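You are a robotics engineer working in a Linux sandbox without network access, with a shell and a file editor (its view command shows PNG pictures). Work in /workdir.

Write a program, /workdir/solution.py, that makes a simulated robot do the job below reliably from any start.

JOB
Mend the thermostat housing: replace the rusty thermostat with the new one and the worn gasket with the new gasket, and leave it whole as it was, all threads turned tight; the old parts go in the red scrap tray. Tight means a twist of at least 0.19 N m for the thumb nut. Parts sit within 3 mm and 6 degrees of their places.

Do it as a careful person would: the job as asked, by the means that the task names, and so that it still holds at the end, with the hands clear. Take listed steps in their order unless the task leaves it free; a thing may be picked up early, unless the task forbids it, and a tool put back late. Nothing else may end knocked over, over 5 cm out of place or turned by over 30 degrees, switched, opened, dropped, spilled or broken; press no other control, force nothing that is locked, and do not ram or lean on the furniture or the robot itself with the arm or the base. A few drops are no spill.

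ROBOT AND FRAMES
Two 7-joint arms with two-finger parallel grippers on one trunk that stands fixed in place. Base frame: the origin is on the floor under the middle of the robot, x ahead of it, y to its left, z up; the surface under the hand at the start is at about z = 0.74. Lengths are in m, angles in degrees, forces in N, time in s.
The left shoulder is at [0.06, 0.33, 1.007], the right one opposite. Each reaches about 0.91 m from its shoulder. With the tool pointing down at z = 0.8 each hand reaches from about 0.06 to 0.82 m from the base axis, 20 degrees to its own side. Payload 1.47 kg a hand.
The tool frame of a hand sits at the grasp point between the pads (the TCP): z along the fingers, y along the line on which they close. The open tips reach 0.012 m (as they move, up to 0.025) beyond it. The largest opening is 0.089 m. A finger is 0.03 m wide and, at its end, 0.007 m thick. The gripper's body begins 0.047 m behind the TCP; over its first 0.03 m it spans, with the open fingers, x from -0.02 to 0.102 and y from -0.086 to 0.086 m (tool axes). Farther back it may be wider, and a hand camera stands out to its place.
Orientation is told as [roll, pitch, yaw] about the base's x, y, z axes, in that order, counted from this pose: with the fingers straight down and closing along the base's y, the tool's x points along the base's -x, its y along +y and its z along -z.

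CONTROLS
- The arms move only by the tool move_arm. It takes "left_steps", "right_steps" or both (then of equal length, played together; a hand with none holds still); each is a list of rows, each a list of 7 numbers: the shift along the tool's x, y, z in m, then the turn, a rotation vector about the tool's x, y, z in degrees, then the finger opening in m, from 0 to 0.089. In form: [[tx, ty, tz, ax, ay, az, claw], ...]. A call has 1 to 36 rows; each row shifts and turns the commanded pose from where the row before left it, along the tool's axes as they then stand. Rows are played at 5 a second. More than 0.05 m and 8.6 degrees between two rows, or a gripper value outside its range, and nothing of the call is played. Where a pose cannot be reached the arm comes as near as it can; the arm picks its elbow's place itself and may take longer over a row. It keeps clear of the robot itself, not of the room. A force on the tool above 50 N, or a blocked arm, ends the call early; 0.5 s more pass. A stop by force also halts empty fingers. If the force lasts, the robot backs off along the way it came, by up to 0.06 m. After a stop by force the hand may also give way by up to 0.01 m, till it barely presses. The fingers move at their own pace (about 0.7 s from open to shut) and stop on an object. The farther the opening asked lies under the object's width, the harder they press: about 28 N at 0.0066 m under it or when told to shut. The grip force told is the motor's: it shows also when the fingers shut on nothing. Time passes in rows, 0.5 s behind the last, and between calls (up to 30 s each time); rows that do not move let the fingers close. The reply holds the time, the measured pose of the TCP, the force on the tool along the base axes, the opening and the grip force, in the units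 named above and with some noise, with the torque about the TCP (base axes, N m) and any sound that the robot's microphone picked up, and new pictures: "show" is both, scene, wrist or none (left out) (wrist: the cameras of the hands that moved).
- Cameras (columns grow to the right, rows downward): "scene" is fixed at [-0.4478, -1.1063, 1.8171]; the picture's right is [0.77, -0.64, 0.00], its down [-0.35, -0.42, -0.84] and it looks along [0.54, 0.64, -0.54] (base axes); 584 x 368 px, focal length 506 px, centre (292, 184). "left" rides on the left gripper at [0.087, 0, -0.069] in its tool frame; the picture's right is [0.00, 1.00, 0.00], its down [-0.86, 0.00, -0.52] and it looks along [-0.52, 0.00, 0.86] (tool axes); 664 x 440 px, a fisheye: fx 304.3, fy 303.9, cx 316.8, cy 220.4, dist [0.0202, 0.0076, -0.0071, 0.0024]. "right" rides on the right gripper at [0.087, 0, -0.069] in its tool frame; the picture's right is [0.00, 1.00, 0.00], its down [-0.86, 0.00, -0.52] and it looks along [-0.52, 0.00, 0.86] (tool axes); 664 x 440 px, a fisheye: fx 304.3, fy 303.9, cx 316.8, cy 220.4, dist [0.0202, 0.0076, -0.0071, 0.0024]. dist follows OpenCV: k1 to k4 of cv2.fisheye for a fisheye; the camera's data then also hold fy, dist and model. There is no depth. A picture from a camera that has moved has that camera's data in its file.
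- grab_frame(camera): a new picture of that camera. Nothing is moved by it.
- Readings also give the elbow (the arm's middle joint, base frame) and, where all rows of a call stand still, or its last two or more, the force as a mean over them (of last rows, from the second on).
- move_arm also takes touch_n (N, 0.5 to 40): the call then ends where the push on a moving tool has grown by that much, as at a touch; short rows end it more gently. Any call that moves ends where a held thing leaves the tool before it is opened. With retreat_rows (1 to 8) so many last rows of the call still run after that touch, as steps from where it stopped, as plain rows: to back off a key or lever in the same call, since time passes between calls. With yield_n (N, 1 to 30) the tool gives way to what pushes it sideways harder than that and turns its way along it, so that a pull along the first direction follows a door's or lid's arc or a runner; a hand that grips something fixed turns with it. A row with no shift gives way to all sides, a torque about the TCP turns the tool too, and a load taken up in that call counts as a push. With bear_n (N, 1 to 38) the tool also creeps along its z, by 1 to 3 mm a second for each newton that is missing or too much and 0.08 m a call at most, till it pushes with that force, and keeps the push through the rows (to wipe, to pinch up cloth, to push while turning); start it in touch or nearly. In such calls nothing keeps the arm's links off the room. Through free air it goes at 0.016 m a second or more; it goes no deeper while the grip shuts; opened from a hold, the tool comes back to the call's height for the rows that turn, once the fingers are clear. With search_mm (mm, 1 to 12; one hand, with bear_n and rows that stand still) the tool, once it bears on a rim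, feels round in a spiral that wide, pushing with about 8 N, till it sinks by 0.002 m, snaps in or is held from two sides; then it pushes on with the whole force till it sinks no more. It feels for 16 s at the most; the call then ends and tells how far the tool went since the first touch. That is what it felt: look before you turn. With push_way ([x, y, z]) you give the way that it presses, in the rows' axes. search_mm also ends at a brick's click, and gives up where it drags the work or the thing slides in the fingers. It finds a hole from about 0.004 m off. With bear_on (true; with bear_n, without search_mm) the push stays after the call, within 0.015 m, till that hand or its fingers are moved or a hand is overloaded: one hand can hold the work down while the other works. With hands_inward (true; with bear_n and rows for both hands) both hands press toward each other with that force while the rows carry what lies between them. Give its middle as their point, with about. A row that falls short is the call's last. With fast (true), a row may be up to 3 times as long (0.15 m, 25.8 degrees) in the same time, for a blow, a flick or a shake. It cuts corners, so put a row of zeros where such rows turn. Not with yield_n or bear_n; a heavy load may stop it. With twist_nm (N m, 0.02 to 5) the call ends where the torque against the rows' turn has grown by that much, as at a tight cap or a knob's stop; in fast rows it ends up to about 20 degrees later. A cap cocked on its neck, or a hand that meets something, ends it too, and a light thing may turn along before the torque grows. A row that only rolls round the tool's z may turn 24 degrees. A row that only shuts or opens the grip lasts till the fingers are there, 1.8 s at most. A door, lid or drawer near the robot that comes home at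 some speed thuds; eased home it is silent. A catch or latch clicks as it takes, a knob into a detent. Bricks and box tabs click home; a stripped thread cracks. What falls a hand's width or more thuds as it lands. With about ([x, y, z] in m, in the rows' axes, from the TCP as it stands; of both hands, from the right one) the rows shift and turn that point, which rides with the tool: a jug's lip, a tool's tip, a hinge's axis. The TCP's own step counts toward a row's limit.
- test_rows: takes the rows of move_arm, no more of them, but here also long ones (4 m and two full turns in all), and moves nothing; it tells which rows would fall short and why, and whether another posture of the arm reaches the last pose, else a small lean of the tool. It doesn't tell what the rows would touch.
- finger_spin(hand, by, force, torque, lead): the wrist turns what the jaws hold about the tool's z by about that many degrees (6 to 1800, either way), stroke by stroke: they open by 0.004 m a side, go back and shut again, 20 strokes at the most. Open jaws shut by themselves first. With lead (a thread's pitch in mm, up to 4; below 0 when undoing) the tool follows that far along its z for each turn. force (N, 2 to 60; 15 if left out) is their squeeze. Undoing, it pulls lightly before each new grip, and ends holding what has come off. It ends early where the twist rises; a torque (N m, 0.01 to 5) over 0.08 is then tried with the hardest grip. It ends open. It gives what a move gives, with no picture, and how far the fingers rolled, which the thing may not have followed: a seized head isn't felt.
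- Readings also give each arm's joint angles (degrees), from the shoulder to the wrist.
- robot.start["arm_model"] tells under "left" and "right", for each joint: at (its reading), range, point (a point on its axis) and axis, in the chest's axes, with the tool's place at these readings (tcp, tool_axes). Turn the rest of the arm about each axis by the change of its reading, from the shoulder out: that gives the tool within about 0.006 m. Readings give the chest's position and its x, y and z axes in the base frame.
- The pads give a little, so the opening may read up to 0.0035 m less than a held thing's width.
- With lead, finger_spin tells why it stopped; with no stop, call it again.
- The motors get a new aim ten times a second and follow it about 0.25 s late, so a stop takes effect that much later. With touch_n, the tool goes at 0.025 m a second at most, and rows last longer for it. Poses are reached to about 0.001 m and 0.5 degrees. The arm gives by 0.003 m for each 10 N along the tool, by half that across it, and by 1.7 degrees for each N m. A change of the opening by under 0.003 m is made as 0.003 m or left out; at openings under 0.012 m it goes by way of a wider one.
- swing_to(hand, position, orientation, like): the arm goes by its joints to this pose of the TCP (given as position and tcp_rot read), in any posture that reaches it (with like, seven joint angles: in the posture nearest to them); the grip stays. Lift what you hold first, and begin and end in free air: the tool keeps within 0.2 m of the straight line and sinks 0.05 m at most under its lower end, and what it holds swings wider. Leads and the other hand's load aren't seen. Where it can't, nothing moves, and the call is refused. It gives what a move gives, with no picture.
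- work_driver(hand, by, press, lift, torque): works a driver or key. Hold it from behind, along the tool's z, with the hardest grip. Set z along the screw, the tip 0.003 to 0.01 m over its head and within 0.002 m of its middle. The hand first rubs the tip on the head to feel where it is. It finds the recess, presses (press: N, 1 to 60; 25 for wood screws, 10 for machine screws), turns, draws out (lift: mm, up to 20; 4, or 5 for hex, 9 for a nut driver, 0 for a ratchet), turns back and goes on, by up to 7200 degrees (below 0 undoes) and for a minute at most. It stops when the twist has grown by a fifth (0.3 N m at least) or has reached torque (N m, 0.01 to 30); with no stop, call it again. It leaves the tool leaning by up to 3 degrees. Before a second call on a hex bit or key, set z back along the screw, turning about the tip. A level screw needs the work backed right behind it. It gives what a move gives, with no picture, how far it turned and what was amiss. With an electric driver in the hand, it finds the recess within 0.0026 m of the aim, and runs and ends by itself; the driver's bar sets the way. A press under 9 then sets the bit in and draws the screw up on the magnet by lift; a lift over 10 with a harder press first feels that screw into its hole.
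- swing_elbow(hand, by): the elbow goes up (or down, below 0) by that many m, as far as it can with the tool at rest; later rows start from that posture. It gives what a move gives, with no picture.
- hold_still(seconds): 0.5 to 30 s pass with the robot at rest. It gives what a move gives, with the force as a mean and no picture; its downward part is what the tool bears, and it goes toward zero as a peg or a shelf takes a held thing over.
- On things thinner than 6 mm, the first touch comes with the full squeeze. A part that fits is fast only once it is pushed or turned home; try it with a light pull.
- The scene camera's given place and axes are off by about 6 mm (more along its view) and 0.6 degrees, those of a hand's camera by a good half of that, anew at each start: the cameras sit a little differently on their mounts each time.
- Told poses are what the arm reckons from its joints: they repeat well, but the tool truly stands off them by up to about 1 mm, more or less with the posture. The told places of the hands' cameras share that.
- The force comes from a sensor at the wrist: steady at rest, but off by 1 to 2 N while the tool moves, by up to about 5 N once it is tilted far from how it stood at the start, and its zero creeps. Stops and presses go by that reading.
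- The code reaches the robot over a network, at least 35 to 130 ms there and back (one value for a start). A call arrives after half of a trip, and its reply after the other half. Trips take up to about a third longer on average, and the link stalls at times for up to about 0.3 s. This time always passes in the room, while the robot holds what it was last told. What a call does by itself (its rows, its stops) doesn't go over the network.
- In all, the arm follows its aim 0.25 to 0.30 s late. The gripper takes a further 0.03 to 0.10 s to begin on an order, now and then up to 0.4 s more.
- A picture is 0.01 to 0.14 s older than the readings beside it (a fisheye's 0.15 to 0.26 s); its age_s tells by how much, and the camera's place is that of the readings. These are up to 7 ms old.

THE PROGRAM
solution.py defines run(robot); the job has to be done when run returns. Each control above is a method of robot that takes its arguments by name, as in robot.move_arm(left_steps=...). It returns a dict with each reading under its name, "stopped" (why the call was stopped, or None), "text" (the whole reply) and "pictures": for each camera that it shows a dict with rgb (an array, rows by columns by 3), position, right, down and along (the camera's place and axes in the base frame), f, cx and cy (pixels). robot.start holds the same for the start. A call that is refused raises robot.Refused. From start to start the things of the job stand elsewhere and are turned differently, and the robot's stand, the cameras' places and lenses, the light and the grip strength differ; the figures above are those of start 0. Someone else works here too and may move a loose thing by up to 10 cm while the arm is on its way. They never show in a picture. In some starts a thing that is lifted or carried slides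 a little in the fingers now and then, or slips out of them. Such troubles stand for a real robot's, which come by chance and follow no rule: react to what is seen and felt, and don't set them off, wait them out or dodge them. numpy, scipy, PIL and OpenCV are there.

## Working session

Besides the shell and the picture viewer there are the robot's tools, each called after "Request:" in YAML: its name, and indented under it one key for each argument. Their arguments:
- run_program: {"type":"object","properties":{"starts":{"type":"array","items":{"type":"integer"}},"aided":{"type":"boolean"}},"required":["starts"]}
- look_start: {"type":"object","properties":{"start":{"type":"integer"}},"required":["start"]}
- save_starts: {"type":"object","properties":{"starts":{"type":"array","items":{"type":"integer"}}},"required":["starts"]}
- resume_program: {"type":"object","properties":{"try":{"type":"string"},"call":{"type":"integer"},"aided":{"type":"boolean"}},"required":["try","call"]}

Start 0 reads:
t: 0.0
left_position: [0.3963, 0.239, 1.1067]
left_tcp_rot: [0.0, -0.1, 0.1]
left_force: [0.0, 0.0, 0.0]
left_torque: [0.0, 0.0, 0.0]
left_width: 0.0889
left_gripper_force: 0.1
left_joint angles: [74.8, -36.7, -40.6, 116.5, -22.9, 92.7, -140.8]
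left_elbow: [0.0548, 0.477, 1.2659]
right_position: [0.3852, -0.0701, 1.1323]
right_tcp_rot: [0.0, 0.0, 0.0]
right_force: [0.0, 0.0, 0.0]
right_torque: [0.0, 0.0, 0.0]
right_width: 0.0889
right_gripper_force: 0.1
right_joint angles: [38.0, -10.7, 0.5, 101.3, 0.1, 89.5, -141.5]
right_elbow: [0.057, -0.3309, 1.3051]
chest position: [-0.0001, -0.0001, 1.0069]
chest axes: [[1.0, 0.0004, 0.0], [-0.0004, 1.0, 0.0], [0.0, 0.0, 1.0]]
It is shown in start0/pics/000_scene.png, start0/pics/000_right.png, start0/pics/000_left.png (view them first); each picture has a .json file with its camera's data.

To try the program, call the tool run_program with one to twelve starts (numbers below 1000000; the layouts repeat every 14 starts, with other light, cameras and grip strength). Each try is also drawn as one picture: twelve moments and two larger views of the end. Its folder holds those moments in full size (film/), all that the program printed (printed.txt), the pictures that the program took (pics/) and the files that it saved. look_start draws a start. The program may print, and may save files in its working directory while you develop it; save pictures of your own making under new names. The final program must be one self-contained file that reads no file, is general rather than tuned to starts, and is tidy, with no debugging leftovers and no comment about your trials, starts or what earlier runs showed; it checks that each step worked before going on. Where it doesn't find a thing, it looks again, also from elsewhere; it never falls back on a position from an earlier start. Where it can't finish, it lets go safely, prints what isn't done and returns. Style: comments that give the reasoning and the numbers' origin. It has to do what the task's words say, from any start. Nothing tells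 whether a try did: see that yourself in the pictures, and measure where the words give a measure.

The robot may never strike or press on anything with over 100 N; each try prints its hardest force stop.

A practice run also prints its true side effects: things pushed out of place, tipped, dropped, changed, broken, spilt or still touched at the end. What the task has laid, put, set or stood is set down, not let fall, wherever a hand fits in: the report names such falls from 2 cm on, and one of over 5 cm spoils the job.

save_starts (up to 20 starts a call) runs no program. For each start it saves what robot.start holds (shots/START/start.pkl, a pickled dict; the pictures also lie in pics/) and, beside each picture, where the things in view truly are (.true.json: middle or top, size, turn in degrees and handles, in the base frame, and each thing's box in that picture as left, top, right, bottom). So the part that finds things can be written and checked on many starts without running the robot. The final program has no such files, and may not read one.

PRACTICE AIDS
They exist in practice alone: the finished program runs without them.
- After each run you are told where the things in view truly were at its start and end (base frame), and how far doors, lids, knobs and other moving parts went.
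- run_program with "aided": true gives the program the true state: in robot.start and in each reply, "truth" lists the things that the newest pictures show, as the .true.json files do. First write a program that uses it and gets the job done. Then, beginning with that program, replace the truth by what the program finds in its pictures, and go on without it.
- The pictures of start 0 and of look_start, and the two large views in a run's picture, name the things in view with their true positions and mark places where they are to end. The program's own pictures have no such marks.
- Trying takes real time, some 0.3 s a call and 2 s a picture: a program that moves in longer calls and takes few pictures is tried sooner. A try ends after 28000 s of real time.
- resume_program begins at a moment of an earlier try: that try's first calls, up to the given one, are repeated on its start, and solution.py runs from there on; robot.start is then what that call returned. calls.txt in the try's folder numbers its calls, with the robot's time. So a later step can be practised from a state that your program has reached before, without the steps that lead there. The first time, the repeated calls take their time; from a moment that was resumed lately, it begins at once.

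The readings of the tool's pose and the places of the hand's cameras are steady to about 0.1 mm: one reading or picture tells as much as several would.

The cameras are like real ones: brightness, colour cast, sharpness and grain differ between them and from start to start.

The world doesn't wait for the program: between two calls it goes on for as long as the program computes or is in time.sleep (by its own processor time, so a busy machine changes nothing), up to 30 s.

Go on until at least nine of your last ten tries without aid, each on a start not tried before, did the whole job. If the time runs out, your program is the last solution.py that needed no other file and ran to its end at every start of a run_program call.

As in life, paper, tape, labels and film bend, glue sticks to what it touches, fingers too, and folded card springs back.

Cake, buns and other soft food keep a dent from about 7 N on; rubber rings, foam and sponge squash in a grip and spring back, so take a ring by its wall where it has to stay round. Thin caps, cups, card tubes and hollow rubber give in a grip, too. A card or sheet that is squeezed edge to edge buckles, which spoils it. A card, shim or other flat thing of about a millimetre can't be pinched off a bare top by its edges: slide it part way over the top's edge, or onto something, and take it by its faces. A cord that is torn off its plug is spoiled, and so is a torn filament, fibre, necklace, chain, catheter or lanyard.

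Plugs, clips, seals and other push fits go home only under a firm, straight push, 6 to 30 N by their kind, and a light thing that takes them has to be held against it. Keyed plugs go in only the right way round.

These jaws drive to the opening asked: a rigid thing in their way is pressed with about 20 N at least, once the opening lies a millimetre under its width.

```bash
cd /workdir; ls -laR . | head -60; for f in start0/pics/*.json; do echo $f; cat $f; echo; done; nproc; free -g; python3 -V; pip list 2>/dev/null
```

```text
.:
total 16
drwxr-xr-x  4 agent agent 4096 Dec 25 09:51 .
drwxr-xr-x 22 root  root  4096 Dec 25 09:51 ..
drwxr-xr-x  2 agent agent 4096 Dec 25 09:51 pics
drwxr-xr-x  3 agent agent 4096 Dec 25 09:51 start0

./pics:
total 8
drwxr-xr-x 2 agent agent 4096 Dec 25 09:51 .
drwxr-xr-x 4 agent agent 4096 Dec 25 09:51 ..

./start0:
total 12
drwxr-xr-x 3 agent agent 4096 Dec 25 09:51 .
drwxr-xr-x 4 agent agent 4096 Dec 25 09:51 ..
drwxr-xr-x 2 agent agent 4096 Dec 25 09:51 pics

./start0/pics:
total 1112
drwxr-xr-x 2 agent agent   4096 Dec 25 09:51 .
drwxr-xr-x 3 agent agent   4096 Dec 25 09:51 ..
-rw-r--r-- 1 agent agent    271 Jan  1  1970 000_left.json
-rw-r--r-- 1 agent agent 415022 Jan  1  1970 000_left.png
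-rw-r--r-- 1 agent agent    271 Jan  1  1970 000_right.json
-rw-r--r-- 1 agent agent 404945 Jan  1  1970 000_right.png
-rw-r--r-- 1 agent agent    199 Jan  1  1970 000_scene.json
-rw-r--r-- 1 agent agent 294600 Jan  1  1970 000_scene.png
start0/pics/000_left.json
{"position": [0.3103, 0.2389, 1.1768], "right": [-0.0013, 1.0, 0.0002], "down": [0.8551, 0.0009, 0.5184], "along": [0.5184, 0.0008, -0.8551], "f": 304.3, "cx": 316.8, "cy": 220.4, "fy": 303.9, "dist": [0.0202, 0.0076, -0.0071, 0.0024], "model": "fisheye", "age_s": 0.223}
start0/pics/000_right.json
{"position": [0.2992, -0.0711, 1.2007], "right": [-0.0004, 1.0, 0.0002], "down": [0.8557, 0.0003, 0.5174], "along": [0.5174, 0.0004, -0.8557], "f": 304.3, "cx": 316.8, "cy": 220.4, "fy": 303.9, "dist": [0.0202, 0.0076, -0.0071, 0.0024], "model": "fisheye", "age_s": 0.21}
start0/pics/000_scene.json
{"position": [-0.4478, -1.1063, 1.8171], "right": [0.7683, -0.6401, 0.0], "down": [-0.3484, -0.4181, -0.8389], "along": [0.537, 0.6445, -0.5442], "f": 505.5, "cx": 292.0, "cy": 184.0, "age_s": 0.062}
2
               total        used        free      shared  buff/cache   available
Mem:               3           0           3           0           0           3
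Swap:              0           0           0
Python 3.13.15
```

View /workdir/start0/pics/000_scene.png

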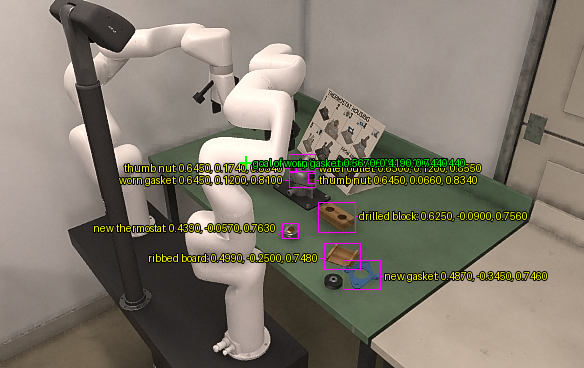

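View /workdir/start0/pics/000_right.png

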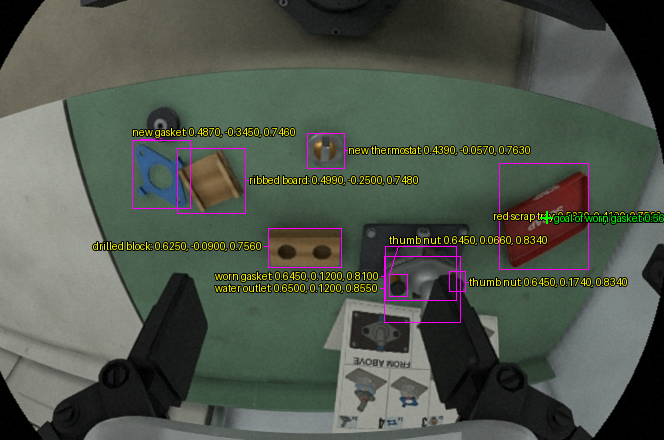

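View /workdir/start0/pics/000_left.png

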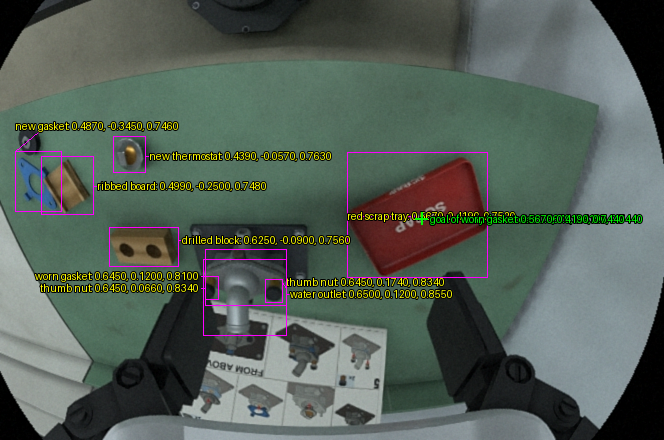

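Request:
save_starts:
  starts: [0,1,2,3,4,5,6,7,8,9,10,11,12,13]

```text
shots/0: start.pkl, pics/000_scene.true.json, pics/000_right.true.json, pics/000_left.true.json
shots/1: start.pkl, pics/000_scene.true.json, pics/000_right.true.json, pics/000_left.true.json
shots/2: start.pkl, pics/000_scene.true.json, pics/000_right.true.json, pics/000_left.true.json
shots/3: start.pkl, pics/000_scene.true.json, pics/000_right.true.json, pics/000_left.true.json
shots/4: start.pkl, pics/000_scene.true.json, pics/000_right.true.json, pics/000_left.true.json
shots/5: start.pkl, pics/000_scene.true.json, pics/000_right.true.json, pics/000_left.true.json
shots/6: start.pkl, pics/000_scene.true.json, pics/000_right.true.json, pics/000_left.true.json
shots/7: start.pkl, pics/000_scene.true.json, pics/000_right.true.json, pics/000_left.true.json
shots/8: start.pkl, pics/000_scene.true.json, pics/000_right.true.json, pics/000_left.true.json
shots/9: start.pkl, pics/000_scene.true.json, pics/000_right.true.json, pics/000_left.true.json
shots/10: start.pkl, pics/000_scene.true.json, pics/000_right.true.json, pics/000_left.true.json
shots/11: start.pkl, pics/000_scene.true.json, pics/000_right.true.json, pics/000_left.true.json
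shots/12: start.pkl, pics/000_scene.true.json, pics/000_right.true.json, pics/000_left.true.json
shots/13: start.pkl, pics/000_scene.true.json, pics/000_right.true.json, pics/000_left.true.json
```

```bash
cd /workdir; ls -R shots/0; cat shots/0/pics/000_right.true.json; echo; cat shots/0/pics/000_scene.true.json; echo; python3 -c "
import pickle
s=pickle.load(open('shots/0/start.pkl','rb'))
for k,v in s.items():
    if k=='pictures':
        for c,p in v.items(): print(c,{a:(b if a!='rgb' else b.shape) for a,b in p.items()})
    else: print(k,repr(v))
"; python3 -c "import cv2,numpy,scipy,PIL;print(cv2.__version__,numpy.__version__,scipy.__version__,PIL.__version__)"; python3 -c "import matplotlib"
```

```text
shots/0:
pics
start.pkl

shots/0/pics:
000_left.json
000_left.png
000_left.true.json
000_right.json
000_right.png
000_right.true.json
000_scene.json
000_scene.png
000_scene.true.json
{"time_s": 0.0, "things": [{"name": "new thermostat", "centre": [0.439, -0.057, 0.763], "size": [0.054, 0.054, 0.047], "yaw": 178.0, "tilt": 0, "foot_top_z": [0.74, 0.787], "box": [307, 133, 344, 168]}, {"name": "new gasket", "centre": [0.487, -0.345, 0.746], "size": [0.138, 0.112, 0.012], "yaw": -150.0, "tilt": 0, "foot_top_z": [0.74, 0.752], "box": [132, 140, 190, 208]}, {"name": "water outlet", "centre": [0.65, 0.12, 0.855], "size": [0.138, 0.085, 0.095], "yaw": -90.0, "tilt": 0, "foot_top_z": [0.808, 0.903], "box": [384, 256, 460, 322]}, {"name": "thumb nut", "centre": [0.645, 0.174, 0.834], "size": [0.026, 0.026, 0.032], "yaw": -90.0, "tilt": 0, "foot_top_z": [0.818, 0.85], "box": [449, 271, 465, 291]}, {"name": "thumb nut", "centre": [0.645, 0.066, 0.834], "size": [0.026, 0.026, 0.032], "yaw": -90.0, "tilt": 0, "foot_top_z": [0.818, 0.85], "box": [389, 274, 407, 296]}, {"name":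 "worn gasket", "centre": [0.645, 0.12, 0.81], "size": [0.138, 0.112, 0.012], "yaw": -90.0, "tilt": 0, "foot_top_z": [0.804, 0.816], "box": [385, 246, 456, 300]}, {"name": "red scrap tray", "top": [0.567, 0.419, 0.744], "size": [0.214, 0.144], "yaw": -60.0}, {"name": "red scrap tray", "centre": [0.567, 0.419, 0.752], "size": [0.22, 0.15, 0.024], "yaw": -60.0, "tilt": 0, "foot_top_z": [0.74, 0.764], "box": [499, 163, 588, 269]}, {"name": "ribbed board", "centre": [0.499, -0.25, 0.748], "size": [0.09, 0.084, 0.016], "yaw": -69.0, "tilt": 0, "foot_top_z": [0.74, 0.756], "box": [177, 148, 245, 213]}, {"name": "drilled block", "centre": [0.625, -0.09, 0.756], "size": [0.124, 0.064, 0.032], "yaw": -90.0, "tilt": 0, "foot_top_z": [0.74, 0.772], "box": [268, 228, 341, 267]}]}
{"time_s": 0.0, "things": [{"name": "new thermostat", "centre": [0.439, -0.057, 0.763], "size": [0.054, 0.054, 0.047], "yaw": 178.0, "tilt": 0, "foot_top_z": [0.74, 0.787], "box": [282, 223, 298, 238]}, {"name": "new gasket", "centre": [0.487, -0.345, 0.746], "size": [0.138, 0.112, 0.012], "yaw": -150.0, "tilt": 0, "foot_top_z": [0.74, 0.752], "box": [343, 260, 380, 289]}, {"name": "water outlet", "centre": [0.65, 0.12, 0.855], "size": [0.138, 0.085, 0.095], "yaw": -90.0, "tilt": 0, "foot_top_z": [0.808, 0.903], "box": [289, 154, 315, 187]}, {"name": "thumb nut", "centre": [0.645, 0.174, 0.834], "size": [0.026, 0.026, 0.032], "yaw": -90.0, "tilt": 0, "foot_top_z": [0.818, 0.85], "box": [289, 162, 296, 172]}, {"name": "thumb nut", "centre": [0.645, 0.066, 0.834], "size": [0.026, 0.026, 0.032], "yaw": -90.0, "tilt": 0, "foot_top_z": [0.818, 0.85], "box": [308, 173, 315, 183]}, {"name": "worn gasket", "centre": [0.645, 0.12, 0.81], "size": [0.138, 0.112, 0.012], "yaw": -90.0, "tilt": 0, "foot_top_z": [0.804, 0.816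], "box": [289, 171, 315, 187]}, {"name": "red scrap tray", "top": [0.567, 0.419, 0.744], "size": [0.214, 0.144], "yaw": -60.0}, {"name": "red scrap tray", "centre": [0.567, 0.419, 0.752], "size": [0.22, 0.15, 0.024], "yaw": -60.0, "tilt": 0, "foot_top_z": [0.74, 0.764]}, {"name": "ribbed board", "centre": [0.499, -0.25, 0.748], "size": [0.09, 0.084, 0.016], "yaw": -69.0, "tilt": 0, "foot_top_z": [0.74, 0.756], "box": [324, 243, 360, 269]}, {"name": "drilled block", "centre": [0.625, -0.09, 0.756], "size": [0.124, 0.064, 0.032], "yaw": -90.0, "tilt": 0, "foot_top_z": [0.74, 0.772], "box": [318, 202, 355, 232]}]}
stopped None
text 't: 0.0\nleft_position: [0.3963, 0.239, 1.1067]\nleft_tcp_rot: [0.0, -0.1, 0.1]\nleft_force: [0.0, 0.0, 0.0]\nleft_torque: [0.0, 0.0, 0.0]\nleft_width: 0.0889\nleft_gripper_force: 0.1\nleft_joint angles: [74.8, -36.7, -40.6, 116.5, -22.9, 92.7, -140.8]\nleft_elbow: [0.0548, 0.477, 1.2659]\nright_position: [0.3852, -0.0701, 1.1323]\nright_tcp_rot: [0.0, 0.0, 0.0]\nright_force: [0.0, 0.0, 0.0]\nright_torque: [0.0, 0.0, 0.0]\nright_width: 0.0889\nright_gripper_force: 0.1\nright_joint angles: [38.0, -10.7, 0.5, 101.3, 0.1, 89.5, -141.5]\nright_elbow: [0.057, -0.3309, 1.3051]\nchest position: [-0.0001, -0.0001, 1.0069]\nchest axes: [[1.0, 0.0004, 0.0], [-0.0004, 1.0, 0.0], [0.0, 0.0, 1.0]]'
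t 0.0
left_position [0.3963, 0.239, 1.1067]
left_tcp_rot [0.0, -0.1, 0.1]
left_force [0.0, 0.0, 0.0]
left_torque [0.0, 0.0, 0.0]
left_width 0.0889
left_gripper_force 0.1
left_joint angles [74.8, -36.7, -40.6, 116.5, -22.9, 92.7, -140.8]
left_elbow [0.0548, 0.477, 1.2659]
right_position [0.3852, -0.0701, 1.1323]
right_tcp_rot [0.0, 0.0, 0.0]
right_force [0.0, 0.0, 0.0]
right_torque [0.0, 0.0, 0.0]
right_width 0.0889
right_gripper_force 0.1
right_joint angles [38.0, -10.7, 0.5, 101.3, 0.1, 89.5, -141.5]
right_elbow [0.057, -0.3309, 1.3051]
chest position [-0.0001, -0.0001, 1.0069]
chest axes [[1.0, 0.0004, 0.0], [-0.0004, 1.0, 0.0], [0.0, 0.0, 1.0]]
scene {'position': array([-0.4478, -1.1063,  1.8171]), 'right': array([ 0.7683, -0.6401,  0.    ]), 'down': array([-0.3484, -0.4181, -0.8389]), 'along': array([ 0.537 ,  0.6445, -0.5442]), 'f': 505.5, 'cx': 292.0, 'cy': 184.0, 'age_s': 0.062, 'rgb': (368, 584, 3)}
right {'position': array([ 0.2992, -0.0711,  1.2007]), 'right': array([-4.e-04,  1.e+00,  2.e-04]), 'down': array([8.557e-01, 3.000e-04, 5.174e-01]), 'along': array([ 5.174e-01,  4.000e-04, -8.557e-01]), 'f': 304.3, 'cx': 316.8, 'cy': 220.4, 'fy': 303.9, 'dist': array([ 0.0202,  0.0076, -0.0071,  0.0024]), 'model': 'fisheye', 'age_s': 0.21, 'rgb': (440, 664, 3)}
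left {'position': array([0.3103, 0.2389, 1.1768]), 'right': array([-1.3e-03,  1.0e+00,  2.0e-04]), 'down': array([0.8551, 0.0009, 0.5184]), 'along': array([ 5.184e-01,  8.000e-04, -8.551e-01]), 'f': 304.3, 'cx': 316.8, 'cy': 220.4, 'fy': 303.9, 'dist': array([ 0.0202,  0.0076, -0.0071,  0.0024]), 'model': 'fisheye', 'age_s': 0.223, 'rgb': (440, 664, 3)}
arm_model {'left': {'at': [74.76, -36.67, -40.59, 116.55, -22.95, 92.66, -140.84], 'range': [[-175.0, 175.0], [-116.0, 118.0], [-175.0, 175.0], [-3.0, 181.0], [-175.0, 175.0], [-95.0, 178.0], [-175.0, 175.0]], 'point': [[0.06, 0.33, 0.0], [0.06, 0.33, 0.0], [0.014, 0.4988, 0.235], [0.0554, 0.477, 0.2588], [0.3372, 0.2867, 0.3463], [0.3372, 0.2867, 0.3463], [0.3963, 0.2387, 0.2494]], 'axis': [[0.0, 0.0, -1.0], [0.9648, 0.2629, 0.0], [0.157, -0.5762, -0.8021], [0.5954, 0.7032, -0.3886], [-0.775, 0.6301, -0.0472], [0.6308, 0.7759, 0.0009], [-0.0012, -0.0002, 1.0]], 'slides': [False, False, False, False, False, False, False], 'tcp': [0.3965, 0.2388, 0.0996], 'tool_axes': [[-1.0, -0.0009, -0.0012], [-0.0009, 1.0, 0.0002], [0.0012, 0.0002, -1.0]]}, 'right': {'at': [37.99, -10.75, 0.53, 101.25, 0.09, 89.48, -141.51], 'range': [[-175.0, 175.0], [-116.0, 118.0], [-175.0, 175.0], [-3.0, 181.0], [-175.0, 175.0], [-95.0, 178.0], [-175.0, 175.0]], 'point': [[0.06, -0.33, 0.0], [0.06, -0.33, 0.0], [0.0169, -0.3636, 0.2879], [0.0573, -0.3315, 0.2977], [0.3257, -0.1177, 0.3721], [0.3257, -0.1177, 0.3721], [0.3853, -0.0704, 0.2751]], 'axis': [[0.0, 0.0, 1.0], [-0.6155, 0.7882, 0.0], [-0.1469, -0.1147, 0.9825], [-0.6227, 0.7825, -0.0017], [0.7825, 0.6226, -0.0089], [-0.6226, 0.7825, -0.0002], [0.0003, 0.0, -1.0]], 'slides': [False, False, False, False, False, False, False], 'tcp': [0.3853, -0.0704, 0.1253], 'tool_axes': [[-1.0, -0.0003, -0.0003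], [-0.0003, 1.0, 0.0], [0.0003, 0.0, -1.0]]}}
4.12.0 2.3.5 1.16.1 12.3.0Traceback (most recent call last):
  File "<string>", line 1, in <module>
    import matplotlib
ModuleNotFoundError: No module named 'matplotlib'
```

```bash
cd /workdir; python3 -c "
import json,pickle,glob
import numpy as np
from PIL import Image
for i in range(14):
    s=pickle.load(open(f'shots/{i}/start.pkl','rb'))
    print('---',i,s['left_position'],s['left_tcp_rot'],s['right_position'],s['right_tcp_rot'],s['chest position'],s['chest axes'][0])
    seen={}
    for c in ['scene','right','left']:
        for t in json.load(open(f'shots/{i}/pics/000_{c}.true.json'))['things']:
            if 'centre' in t: seen[(t['name'],tuple(t['centre']))]=t
    for k,t in sorted(seen.items()): print('  ',t['name'],t['centre'],t['size'],t['yaw'],t['tilt'],t['foot_top_z'])
for g in range(0,14,4):
    rows=[]
    for i in range(g,min(g+4,14)):
        s=pickle.load(open(f'shots/{i}/start.pkl','rb'))
        p=s['pictures']
        sc=np.zeros((440,584,3),np.uint8); sc[:368]=p['scene']['rgb']
        rows.append(np.hstack([sc,p['right']['rgb'],p['left']['rgb']]))
    Image.fromarray(np.vstack(rows)).save(f'/tmp/m{g}.png')
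"
```

```text
--- 0 [0.3963, 0.239, 1.1067] [0.0, -0.1, 0.1] [0.3852, -0.0701, 1.1323] [0.0, 0.0, 0.0] [-0.0001, -0.0001, 1.0069] [1.0, 0.0004, 0.0]
   drilled block [0.625, -0.09, 0.756] [0.124, 0.064, 0.032] -90.0 0 [0.74, 0.772]
   new gasket [0.487, -0.345, 0.746] [0.138, 0.112, 0.012] -150.0 0 [0.74, 0.752]
   new thermostat [0.439, -0.057, 0.763] [0.054, 0.054, 0.047] 178.0 0 [0.74, 0.787]
   red scrap tray [0.567, 0.419, 0.752] [0.22, 0.15, 0.024] -60.0 0 [0.74, 0.764]
   ribbed board [0.499, -0.25, 0.748] [0.09, 0.084, 0.016] -69.0 0 [0.74, 0.756]
   thumb nut [0.645, 0.066, 0.834] [0.026, 0.026, 0.032] -90.0 0 [0.818, 0.85]
   thumb nut [0.645, 0.174, 0.834] [0.026, 0.026, 0.032] -90.0 0 [0.818, 0.85]
   water outlet [0.65, 0.12, 0.855] [0.138, 0.085, 0.095] -90.0 0 [0.808, 0.903]
   worn gasket [0.645, 0.12, 0.81] [0.138, 0.112, 0.012] -90.0 0 [0.804, 0.816]
--- 1 [0.3756, 0.1119, 1.1181] [0.0, 0.0, 0.1] [0.3172, -0.2295, 1.1383] [0.0, 0.1, 0.1] [-0.0001, -0.0, 1.0069] [1.0, 0.0004, 0.0]
   new gasket [0.605, -0.451, 0.758] [0.138, 0.112, 0.012] 163.0 12 [0.737, 0.78]
   new thermostat [0.668, -0.269, 0.763] [0.054, 0.054, 0.047] -130.0 0 [0.74, 0.787]
   red scrap tray [0.586, 0.217, 0.752] [0.22, 0.15, 0.024] -69.0 0 [0.74, 0.764]
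   thumb nut [0.595, -0.084, 0.834] [0.026, 0.026, 0.032] -90.0 0 [0.818, 0.85]
   thumb nut [0.595, 0.024, 0.834] [0.026, 0.026, 0.032] -90.0 0 [0.818, 0.85]
   water outlet [0.6, -0.03, 0.855] [0.138, 0.085, 0.095] -90.0 0 [0.808, 0.903]
   worn gasket [0.595, -0.03, 0.81] [0.138, 0.112, 0.012] -90.0 0 [0.804, 0.816]
--- 2 [0.376, 0.1097, 1.1609] [0.0, 0.0, 0.1] [0.3574, -0.1587, 1.0988] [0.1, 0.0, 0.1] [-0.0, -0.0, 1.0069] [1.0, 0.0004, 0.0]
   belt pulley [0.517, -0.38, 0.749] [0.056, 0.055, 0.018] -92.0 0 [0.74, 0.758]
   drilled block [0.625, -0.19, 0.756] [0.124, 0.064, 0.032] -90.0 0 [0.74, 0.772]
   new gasket [0.661, -0.432, 0.756] [0.138, 0.112, 0.012] -80.0 8 [0.739, 0.772]
   new thermostat [0.466, -0.072, 0.763] [0.054, 0.054, 0.047] -80.0 0 [0.74, 0.787]
   thumb nut [0.645, -0.034, 0.834] [0.026, 0.026, 0.032] -90.0 0 [0.818, 0.85]
   thumb nut [0.645, 0.074, 0.834] [0.026, 0.026, 0.032] -90.0 0 [0.818, 0.85]
   water outlet [0.65, 0.02, 0.855] [0.138, 0.085, 0.095] -90.0 0 [0.808, 0.903]
   worn gasket [0.645, 0.02, 0.81] [0.138, 0.112, 0.012] -90.0 0 [0.804, 0.816]
--- 3 [0.364, 0.1447, 1.1165] [0.0, 0.0, 0.1] [0.357, -0.1631, 1.1589] [0.1, -0.1, 0.0] [-0.0001, 0.0002, 1.007] [1.0, 0.0004, 0.0]
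   drilled block [0.525, -0.24, 0.756] [0.124, 0.064, 0.032] -90.0 0 [0.74, 0.772]
   new gasket [0.344, -0.305, 0.756] [0.138, 0.112, 0.012] 22.0 12 [0.732, 0.781]
   new thermostat [0.647, -0.119, 0.763] [0.054, 0.054, 0.047] -93.0 0 [0.74, 0.787]
   red scrap tray [0.575, 0.211, 0.752] [0.22, 0.15, 0.024] -126.0 0 [0.74, 0.764]
   thumb nut [0.545, -0.084, 0.834] [0.026, 0.026, 0.032] -90.0 0 [0.818, 0.85]
   thumb nut [0.545, 0.024, 0.834] [0.026, 0.026, 0.032] -90.0 0 [0.818, 0.85]
   water outlet [0.55, -0.03, 0.855] [0.138, 0.085, 0.095] -90.0 0 [0.808, 0.903]
   worn gasket [0.545, -0.03, 0.81] [0.138, 0.112, 0.012] -90.0 0 [0.804, 0.816]
--- 4 [0.3686, 0.2798, 1.1027] [0.0, 0.0, 0.0] [0.3808, -0.0916, 1.1133] [0.0, 0.0, 0.0] [0.0, 0.0, 1.007] [1.0, 0.0, 0.0]
   belt pulley [0.467, -0.23, 0.749] [0.056, 0.055, 0.018] -92.0 0 [0.74, 0.758]
   drilled block [0.575, -0.04, 0.756] [0.124, 0.064, 0.032] -90.0 0 [0.74, 0.772]
   new gasket [0.628, -0.265, 0.757] [0.138, 0.112, 0.012] -63.0 11 [0.74, 0.774]
   new thermostat [0.485, 0.088, 0.763] [0.054, 0.054, 0.047] -166.0 0 [0.74, 0.787]
   red scrap tray [0.562, 0.42, 0.752] [0.22, 0.15, 0.024] -50.0 0 [0.74, 0.764]
   thumb nut [0.595, 0.116, 0.834] [0.026, 0.026, 0.032] -90.0 0 [0.818, 0.85]
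   thumb nut [0.595, 0.224, 0.834] [0.026, 0.026, 0.032] -90.0 0 [0.818, 0.85]
   water outlet [0.6, 0.17, 0.855] [0.138, 0.085, 0.095] -90.0 0 [0.808, 0.903]
   worn gasket [0.595, 0.17, 0.81] [0.138, 0.112, 0.012] -90.0 0 [0.804, 0.816]
--- 5 [0.3738, 0.1177, 1.1655] [0.0, -0.1, 0.0] [0.3327, -0.2065, 1.1839] [0.0, 0.0, 0.0] [-0.0001, -0.0001, 1.007] [1.0, 0.0, 0.0]
   new gasket [0.596, -0.473, 0.757] [0.138, 0.112, 0.012] 90.0 10 [0.735, 0.778]
   new thermostat [0.611, -0.226, 0.763] [0.054, 0.054, 0.047] -79.0 0 [0.74, 0.787]
   thumb nut [0.545, -0.084, 0.834] [0.026, 0.026, 0.032] -90.0 0 [0.818, 0.85]
   thumb nut [0.545, 0.024, 0.834] [0.026, 0.026, 0.032] -90.0 0 [0.818, 0.85]
   water outlet [0.55, -0.03, 0.855] [0.138, 0.085, 0.095] -90.0 0 [0.808, 0.903]
   worn gasket [0.545, -0.03, 0.81] [0.138, 0.112, 0.012] -90.0 0 [0.804, 0.816]
--- 6 [0.4004, 0.232, 1.1029] [0.0, 0.0, 0.0] [0.3825, -0.0847, 1.1827] [0.0, 0.0, 0.0] [0.0, -0.0, 1.007] [1.0, 0.0, 0.0]
   new gasket [0.678, -0.242, 0.757] [0.138, 0.112, 0.012] 103.0 9 [0.74, 0.773]
   new thermostat [0.466, 0.053, 0.763] [0.054, 0.054, 0.047] 147.0 0 [0.74, 0.787]
   thumb nut [0.645, 0.116, 0.834] [0.026, 0.026, 0.032] -90.0 0 [0.818, 0.85]
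   thumb nut [0.645, 0.224, 0.834] [0.026, 0.026, 0.032] -90.0 0 [0.818, 0.85]
   water outlet [0.65, 0.17, 0.855] [0.138, 0.085, 0.095] -90.0 0 [0.808, 0.903]
   worn gasket [0.645, 0.17, 0.81] [0.138, 0.112, 0.012] -90.0 0 [0.804, 0.816]
--- 7 [0.3362, 0.2015, 1.1629] [0.0, 0.0, 0.1] [0.3854, -0.0709, 1.1053] [0.0, 0.0, 0.0] [0.0, -0.0001, 1.007] [1.0, 0.0004, 0.0]
   belt pulley [0.517, -0.23, 0.749] [0.056, 0.055, 0.018] -92.0 0 [0.74, 0.758]
   drilled block [0.625, -0.04, 0.756] [0.124, 0.064, 0.032] -90.0 0 [0.74, 0.772]
   new gasket [0.761, -0.246, 0.757] [0.138, 0.112, 0.012] 158.0 12 [0.733, 0.781]
   new thermostat [0.501, 0.038, 0.763] [0.054, 0.054, 0.047] 118.0 0 [0.74, 0.787]
   thumb nut [0.645, 0.116, 0.834] [0.026, 0.026, 0.032] -90.0 0 [0.818, 0.85]
   thumb nut [0.645, 0.224, 0.834] [0.026, 0.026, 0.032] -90.0 0 [0.818, 0.85]
   water outlet [0.65, 0.17, 0.855] [0.138, 0.085, 0.095] -90.0 0 [0.808, 0.903]
   worn gasket [0.645, 0.17, 0.81] [0.138, 0.112, 0.012] -90.0 0 [0.804, 0.816]
--- 8 [0.3996, 0.2348, 1.1052] [0.0, 0.1, 0.1] [0.3768, -0.1039, 1.1128] [0.0, 0.1, 0.1] [0.0002, -0.0001, 1.007] [1.0, 0.0, 0.0]
   belt pulley [0.467, -0.33, 0.749] [0.056, 0.055, 0.018] -92.0 0 [0.74, 0.758]
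   drilled block [0.575, -0.14, 0.756] [0.124, 0.064, 0.032] -90.0 0 [0.74, 0.772]
   new gasket [0.733, -0.364, 0.755] [0.138, 0.112, 0.012] -59.0 8 [0.736, 0.773]
   new thermostat [0.41, -0.084, 0.763] [0.054, 0.054, 0.047] -2.0 0 [0.74, 0.787]
   red scrap tray [0.603, 0.318, 0.752] [0.22, 0.15, 0.024] -77.0 0 [0.74, 0.764]
   thumb nut [0.595, 0.016, 0.834] [0.026, 0.026, 0.032] -90.0 0 [0.818, 0.85]
   thumb nut [0.595, 0.124, 0.834] [0.026, 0.026, 0.032] -90.0 0 [0.818, 0.85]
   water outlet [0.6, 0.07, 0.855] [0.138, 0.085, 0.095] -90.0 0 [0.808, 0.903]
   worn gasket [0.595, 0.07, 0.81] [0.138, 0.112, 0.012] -90.0 0 [0.804, 0.816]
--- 9 [0.3834, 0.0804, 1.0836] [0.0, 0.0, 0.0] [0.3902, -0.2482, 1.1046] [0.0, -0.1, 0.1] [0.0002, -0.0, 1.0069] [1.0, 0.0004, 0.0]
   belt pulley [0.495, -0.5, 0.749] [0.056, 0.055, 0.018] -69.0 0 [0.74, 0.758]
   drilled block [0.575, -0.24, 0.756] [0.124, 0.064, 0.032] -90.0 0 [0.74, 0.772]
   new gasket [0.542, -0.5, 0.762] [0.138, 0.112, 0.012] 105.0 13 [0.738, 0.785]
   new thermostat [0.485, -0.355, 0.763] [0.054, 0.054, 0.047] 122.0 0 [0.74, 0.787]
   thumb nut [0.595, -0.084, 0.834] [0.026, 0.026, 0.032] -90.0 0 [0.818, 0.85]
   thumb nut [0.595, 0.024, 0.834] [0.026, 0.026, 0.032] -90.0 0 [0.818, 0.85]
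   water outlet [0.6, -0.03, 0.855] [0.138, 0.085, 0.095] -90.0 0 [0.808, 0.903]
   worn gasket [0.595, -0.03, 0.81] [0.138, 0.112, 0.012] -90.0 0 [0.804, 0.816]
--- 10 [0.3374, 0.1993, 1.1316] [0.0, 0.0, 0.0] [0.369, -0.1318, 1.1739] [0.0, 0.0, 0.0] [-0.0001, -0.0001, 1.0072] [1.0, 0.0, 0.0]
   new gasket [0.737, -0.276, 0.762] [0.138, 0.112, 0.012] -70.0 0 [0.756, 0.768]
   new thermostat [0.799, 0.015, 0.763] [0.054, 0.054, 0.047] 4.0 0 [0.74, 0.787]
   thumb nut [0.695, 0.066, 0.834] [0.026, 0.026, 0.032] -90.0 0 [0.818, 0.85]
   thumb nut [0.695, 0.174, 0.834] [0.026, 0.026, 0.032] -90.0 0 [0.818, 0.85]
   water outlet [0.7, 0.12, 0.855] [0.138, 0.085, 0.095] -90.0 0 [0.808, 0.903]
   worn gasket [0.695, 0.12, 0.81] [0.138, 0.112, 0.012] -90.0 0 [0.804, 0.816]
--- 11 [0.3732, 0.1176, 1.1448] [0.0, 0.0, 0.0] [0.3653, -0.1405, 1.1612] [0.0, 0.0, 0.0] [-0.0, -0.0001, 1.007] [1.0, 0.0004, 0.0]
   new gasket [0.556, -0.389, 0.757] [0.138, 0.112, 0.012] 34.0 12 [0.733, 0.781]
   new thermostat [0.426, -0.1, 0.763] [0.054, 0.054, 0.047] -71.0 0 [0.74, 0.787]
   thumb nut [0.595, -0.034, 0.834] [0.026, 0.026, 0.032] -90.0 0 [0.818, 0.85]
   thumb nut [0.595, 0.074, 0.834] [0.026, 0.026, 0.032] -90.0 0 [0.818, 0.85]
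   water outlet [0.6, 0.02, 0.855] [0.138, 0.085, 0.095] -90.0 0 [0.808, 0.903]
   worn gasket [0.595, 0.02, 0.81] [0.138, 0.112, 0.012] -90.0 0 [0.804, 0.816]
--- 12 [0.3878, 0.2525, 1.1102] [-0.1, -0.1, 0.1] [0.3782, -0.101, 1.0847] [0.0, 0.0, 0.0] [-0.0003, -0.0001, 1.007] [1.0, 0.0004, 0.0]
   belt pulley [0.567, -0.23, 0.749] [0.056, 0.055, 0.018] -92.0 0 [0.74, 0.758]
   drilled block [0.675, -0.04, 0.756] [0.124, 0.064, 0.032] -90.0 0 [0.74, 0.772]
   new gasket [0.802, -0.241, 0.757] [0.138, 0.112, 0.012] 39.0 13 [0.732, 0.782]
   new thermostat [0.449, 0.012, 0.763] [0.054, 0.054, 0.047] -144.0 0 [0.74, 0.787]
   thumb nut [0.695, 0.116, 0.834] [0.026, 0.026, 0.032] -90.0 0 [0.818, 0.85]
   thumb nut [0.695, 0.224, 0.834] [0.026, 0.026, 0.032] -90.0 0 [0.818, 0.85]
   water outlet [0.7, 0.17, 0.855] [0.138, 0.085, 0.095] -90.0 0 [0.808, 0.903]
   worn gasket [0.695, 0.17, 0.81] [0.138, 0.112, 0.012] -90.0 0 [0.804, 0.816]
--- 13 [0.3754, 0.1125, 1.1689] [0.0, 0.0, 0.1] [0.3935, -0.2434, 1.0825] [0.0, 0.1, 0.1] [-0.0001, 0.0, 1.0071] [1.0, 0.0004, 0.0]
   belt pulley [0.517, -0.43, 0.749] [0.056, 0.055, 0.018] -92.0 0 [0.74, 0.758]
   drilled block [0.625, -0.24, 0.756] [0.124, 0.064, 0.032] -90.0 0 [0.74, 0.772]
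   new gasket [0.612, -0.436, 0.758] [0.138, 0.112, 0.012] 137.0 11 [0.737, 0.78]
   new thermostat [0.501, -0.192, 0.763] [0.054, 0.054, 0.047] -157.0 0 [0.74, 0.787]
   thumb nut [0.645, -0.084, 0.834] [0.026, 0.026, 0.032] -90.0 0 [0.818, 0.85]
   thumb nut [0.645, 0.024, 0.834] [0.026, 0.026, 0.032] -90.0 0 [0.818, 0.85]
   water outlet [0.65, -0.03, 0.855] [0.138, 0.085, 0.095] -90.0 0 [0.808, 0.903]
   worn gasket [0.645, -0.03, 0.81] [0.138, 0.112, 0.012] -90.0 0 [0.804, 0.816]
```

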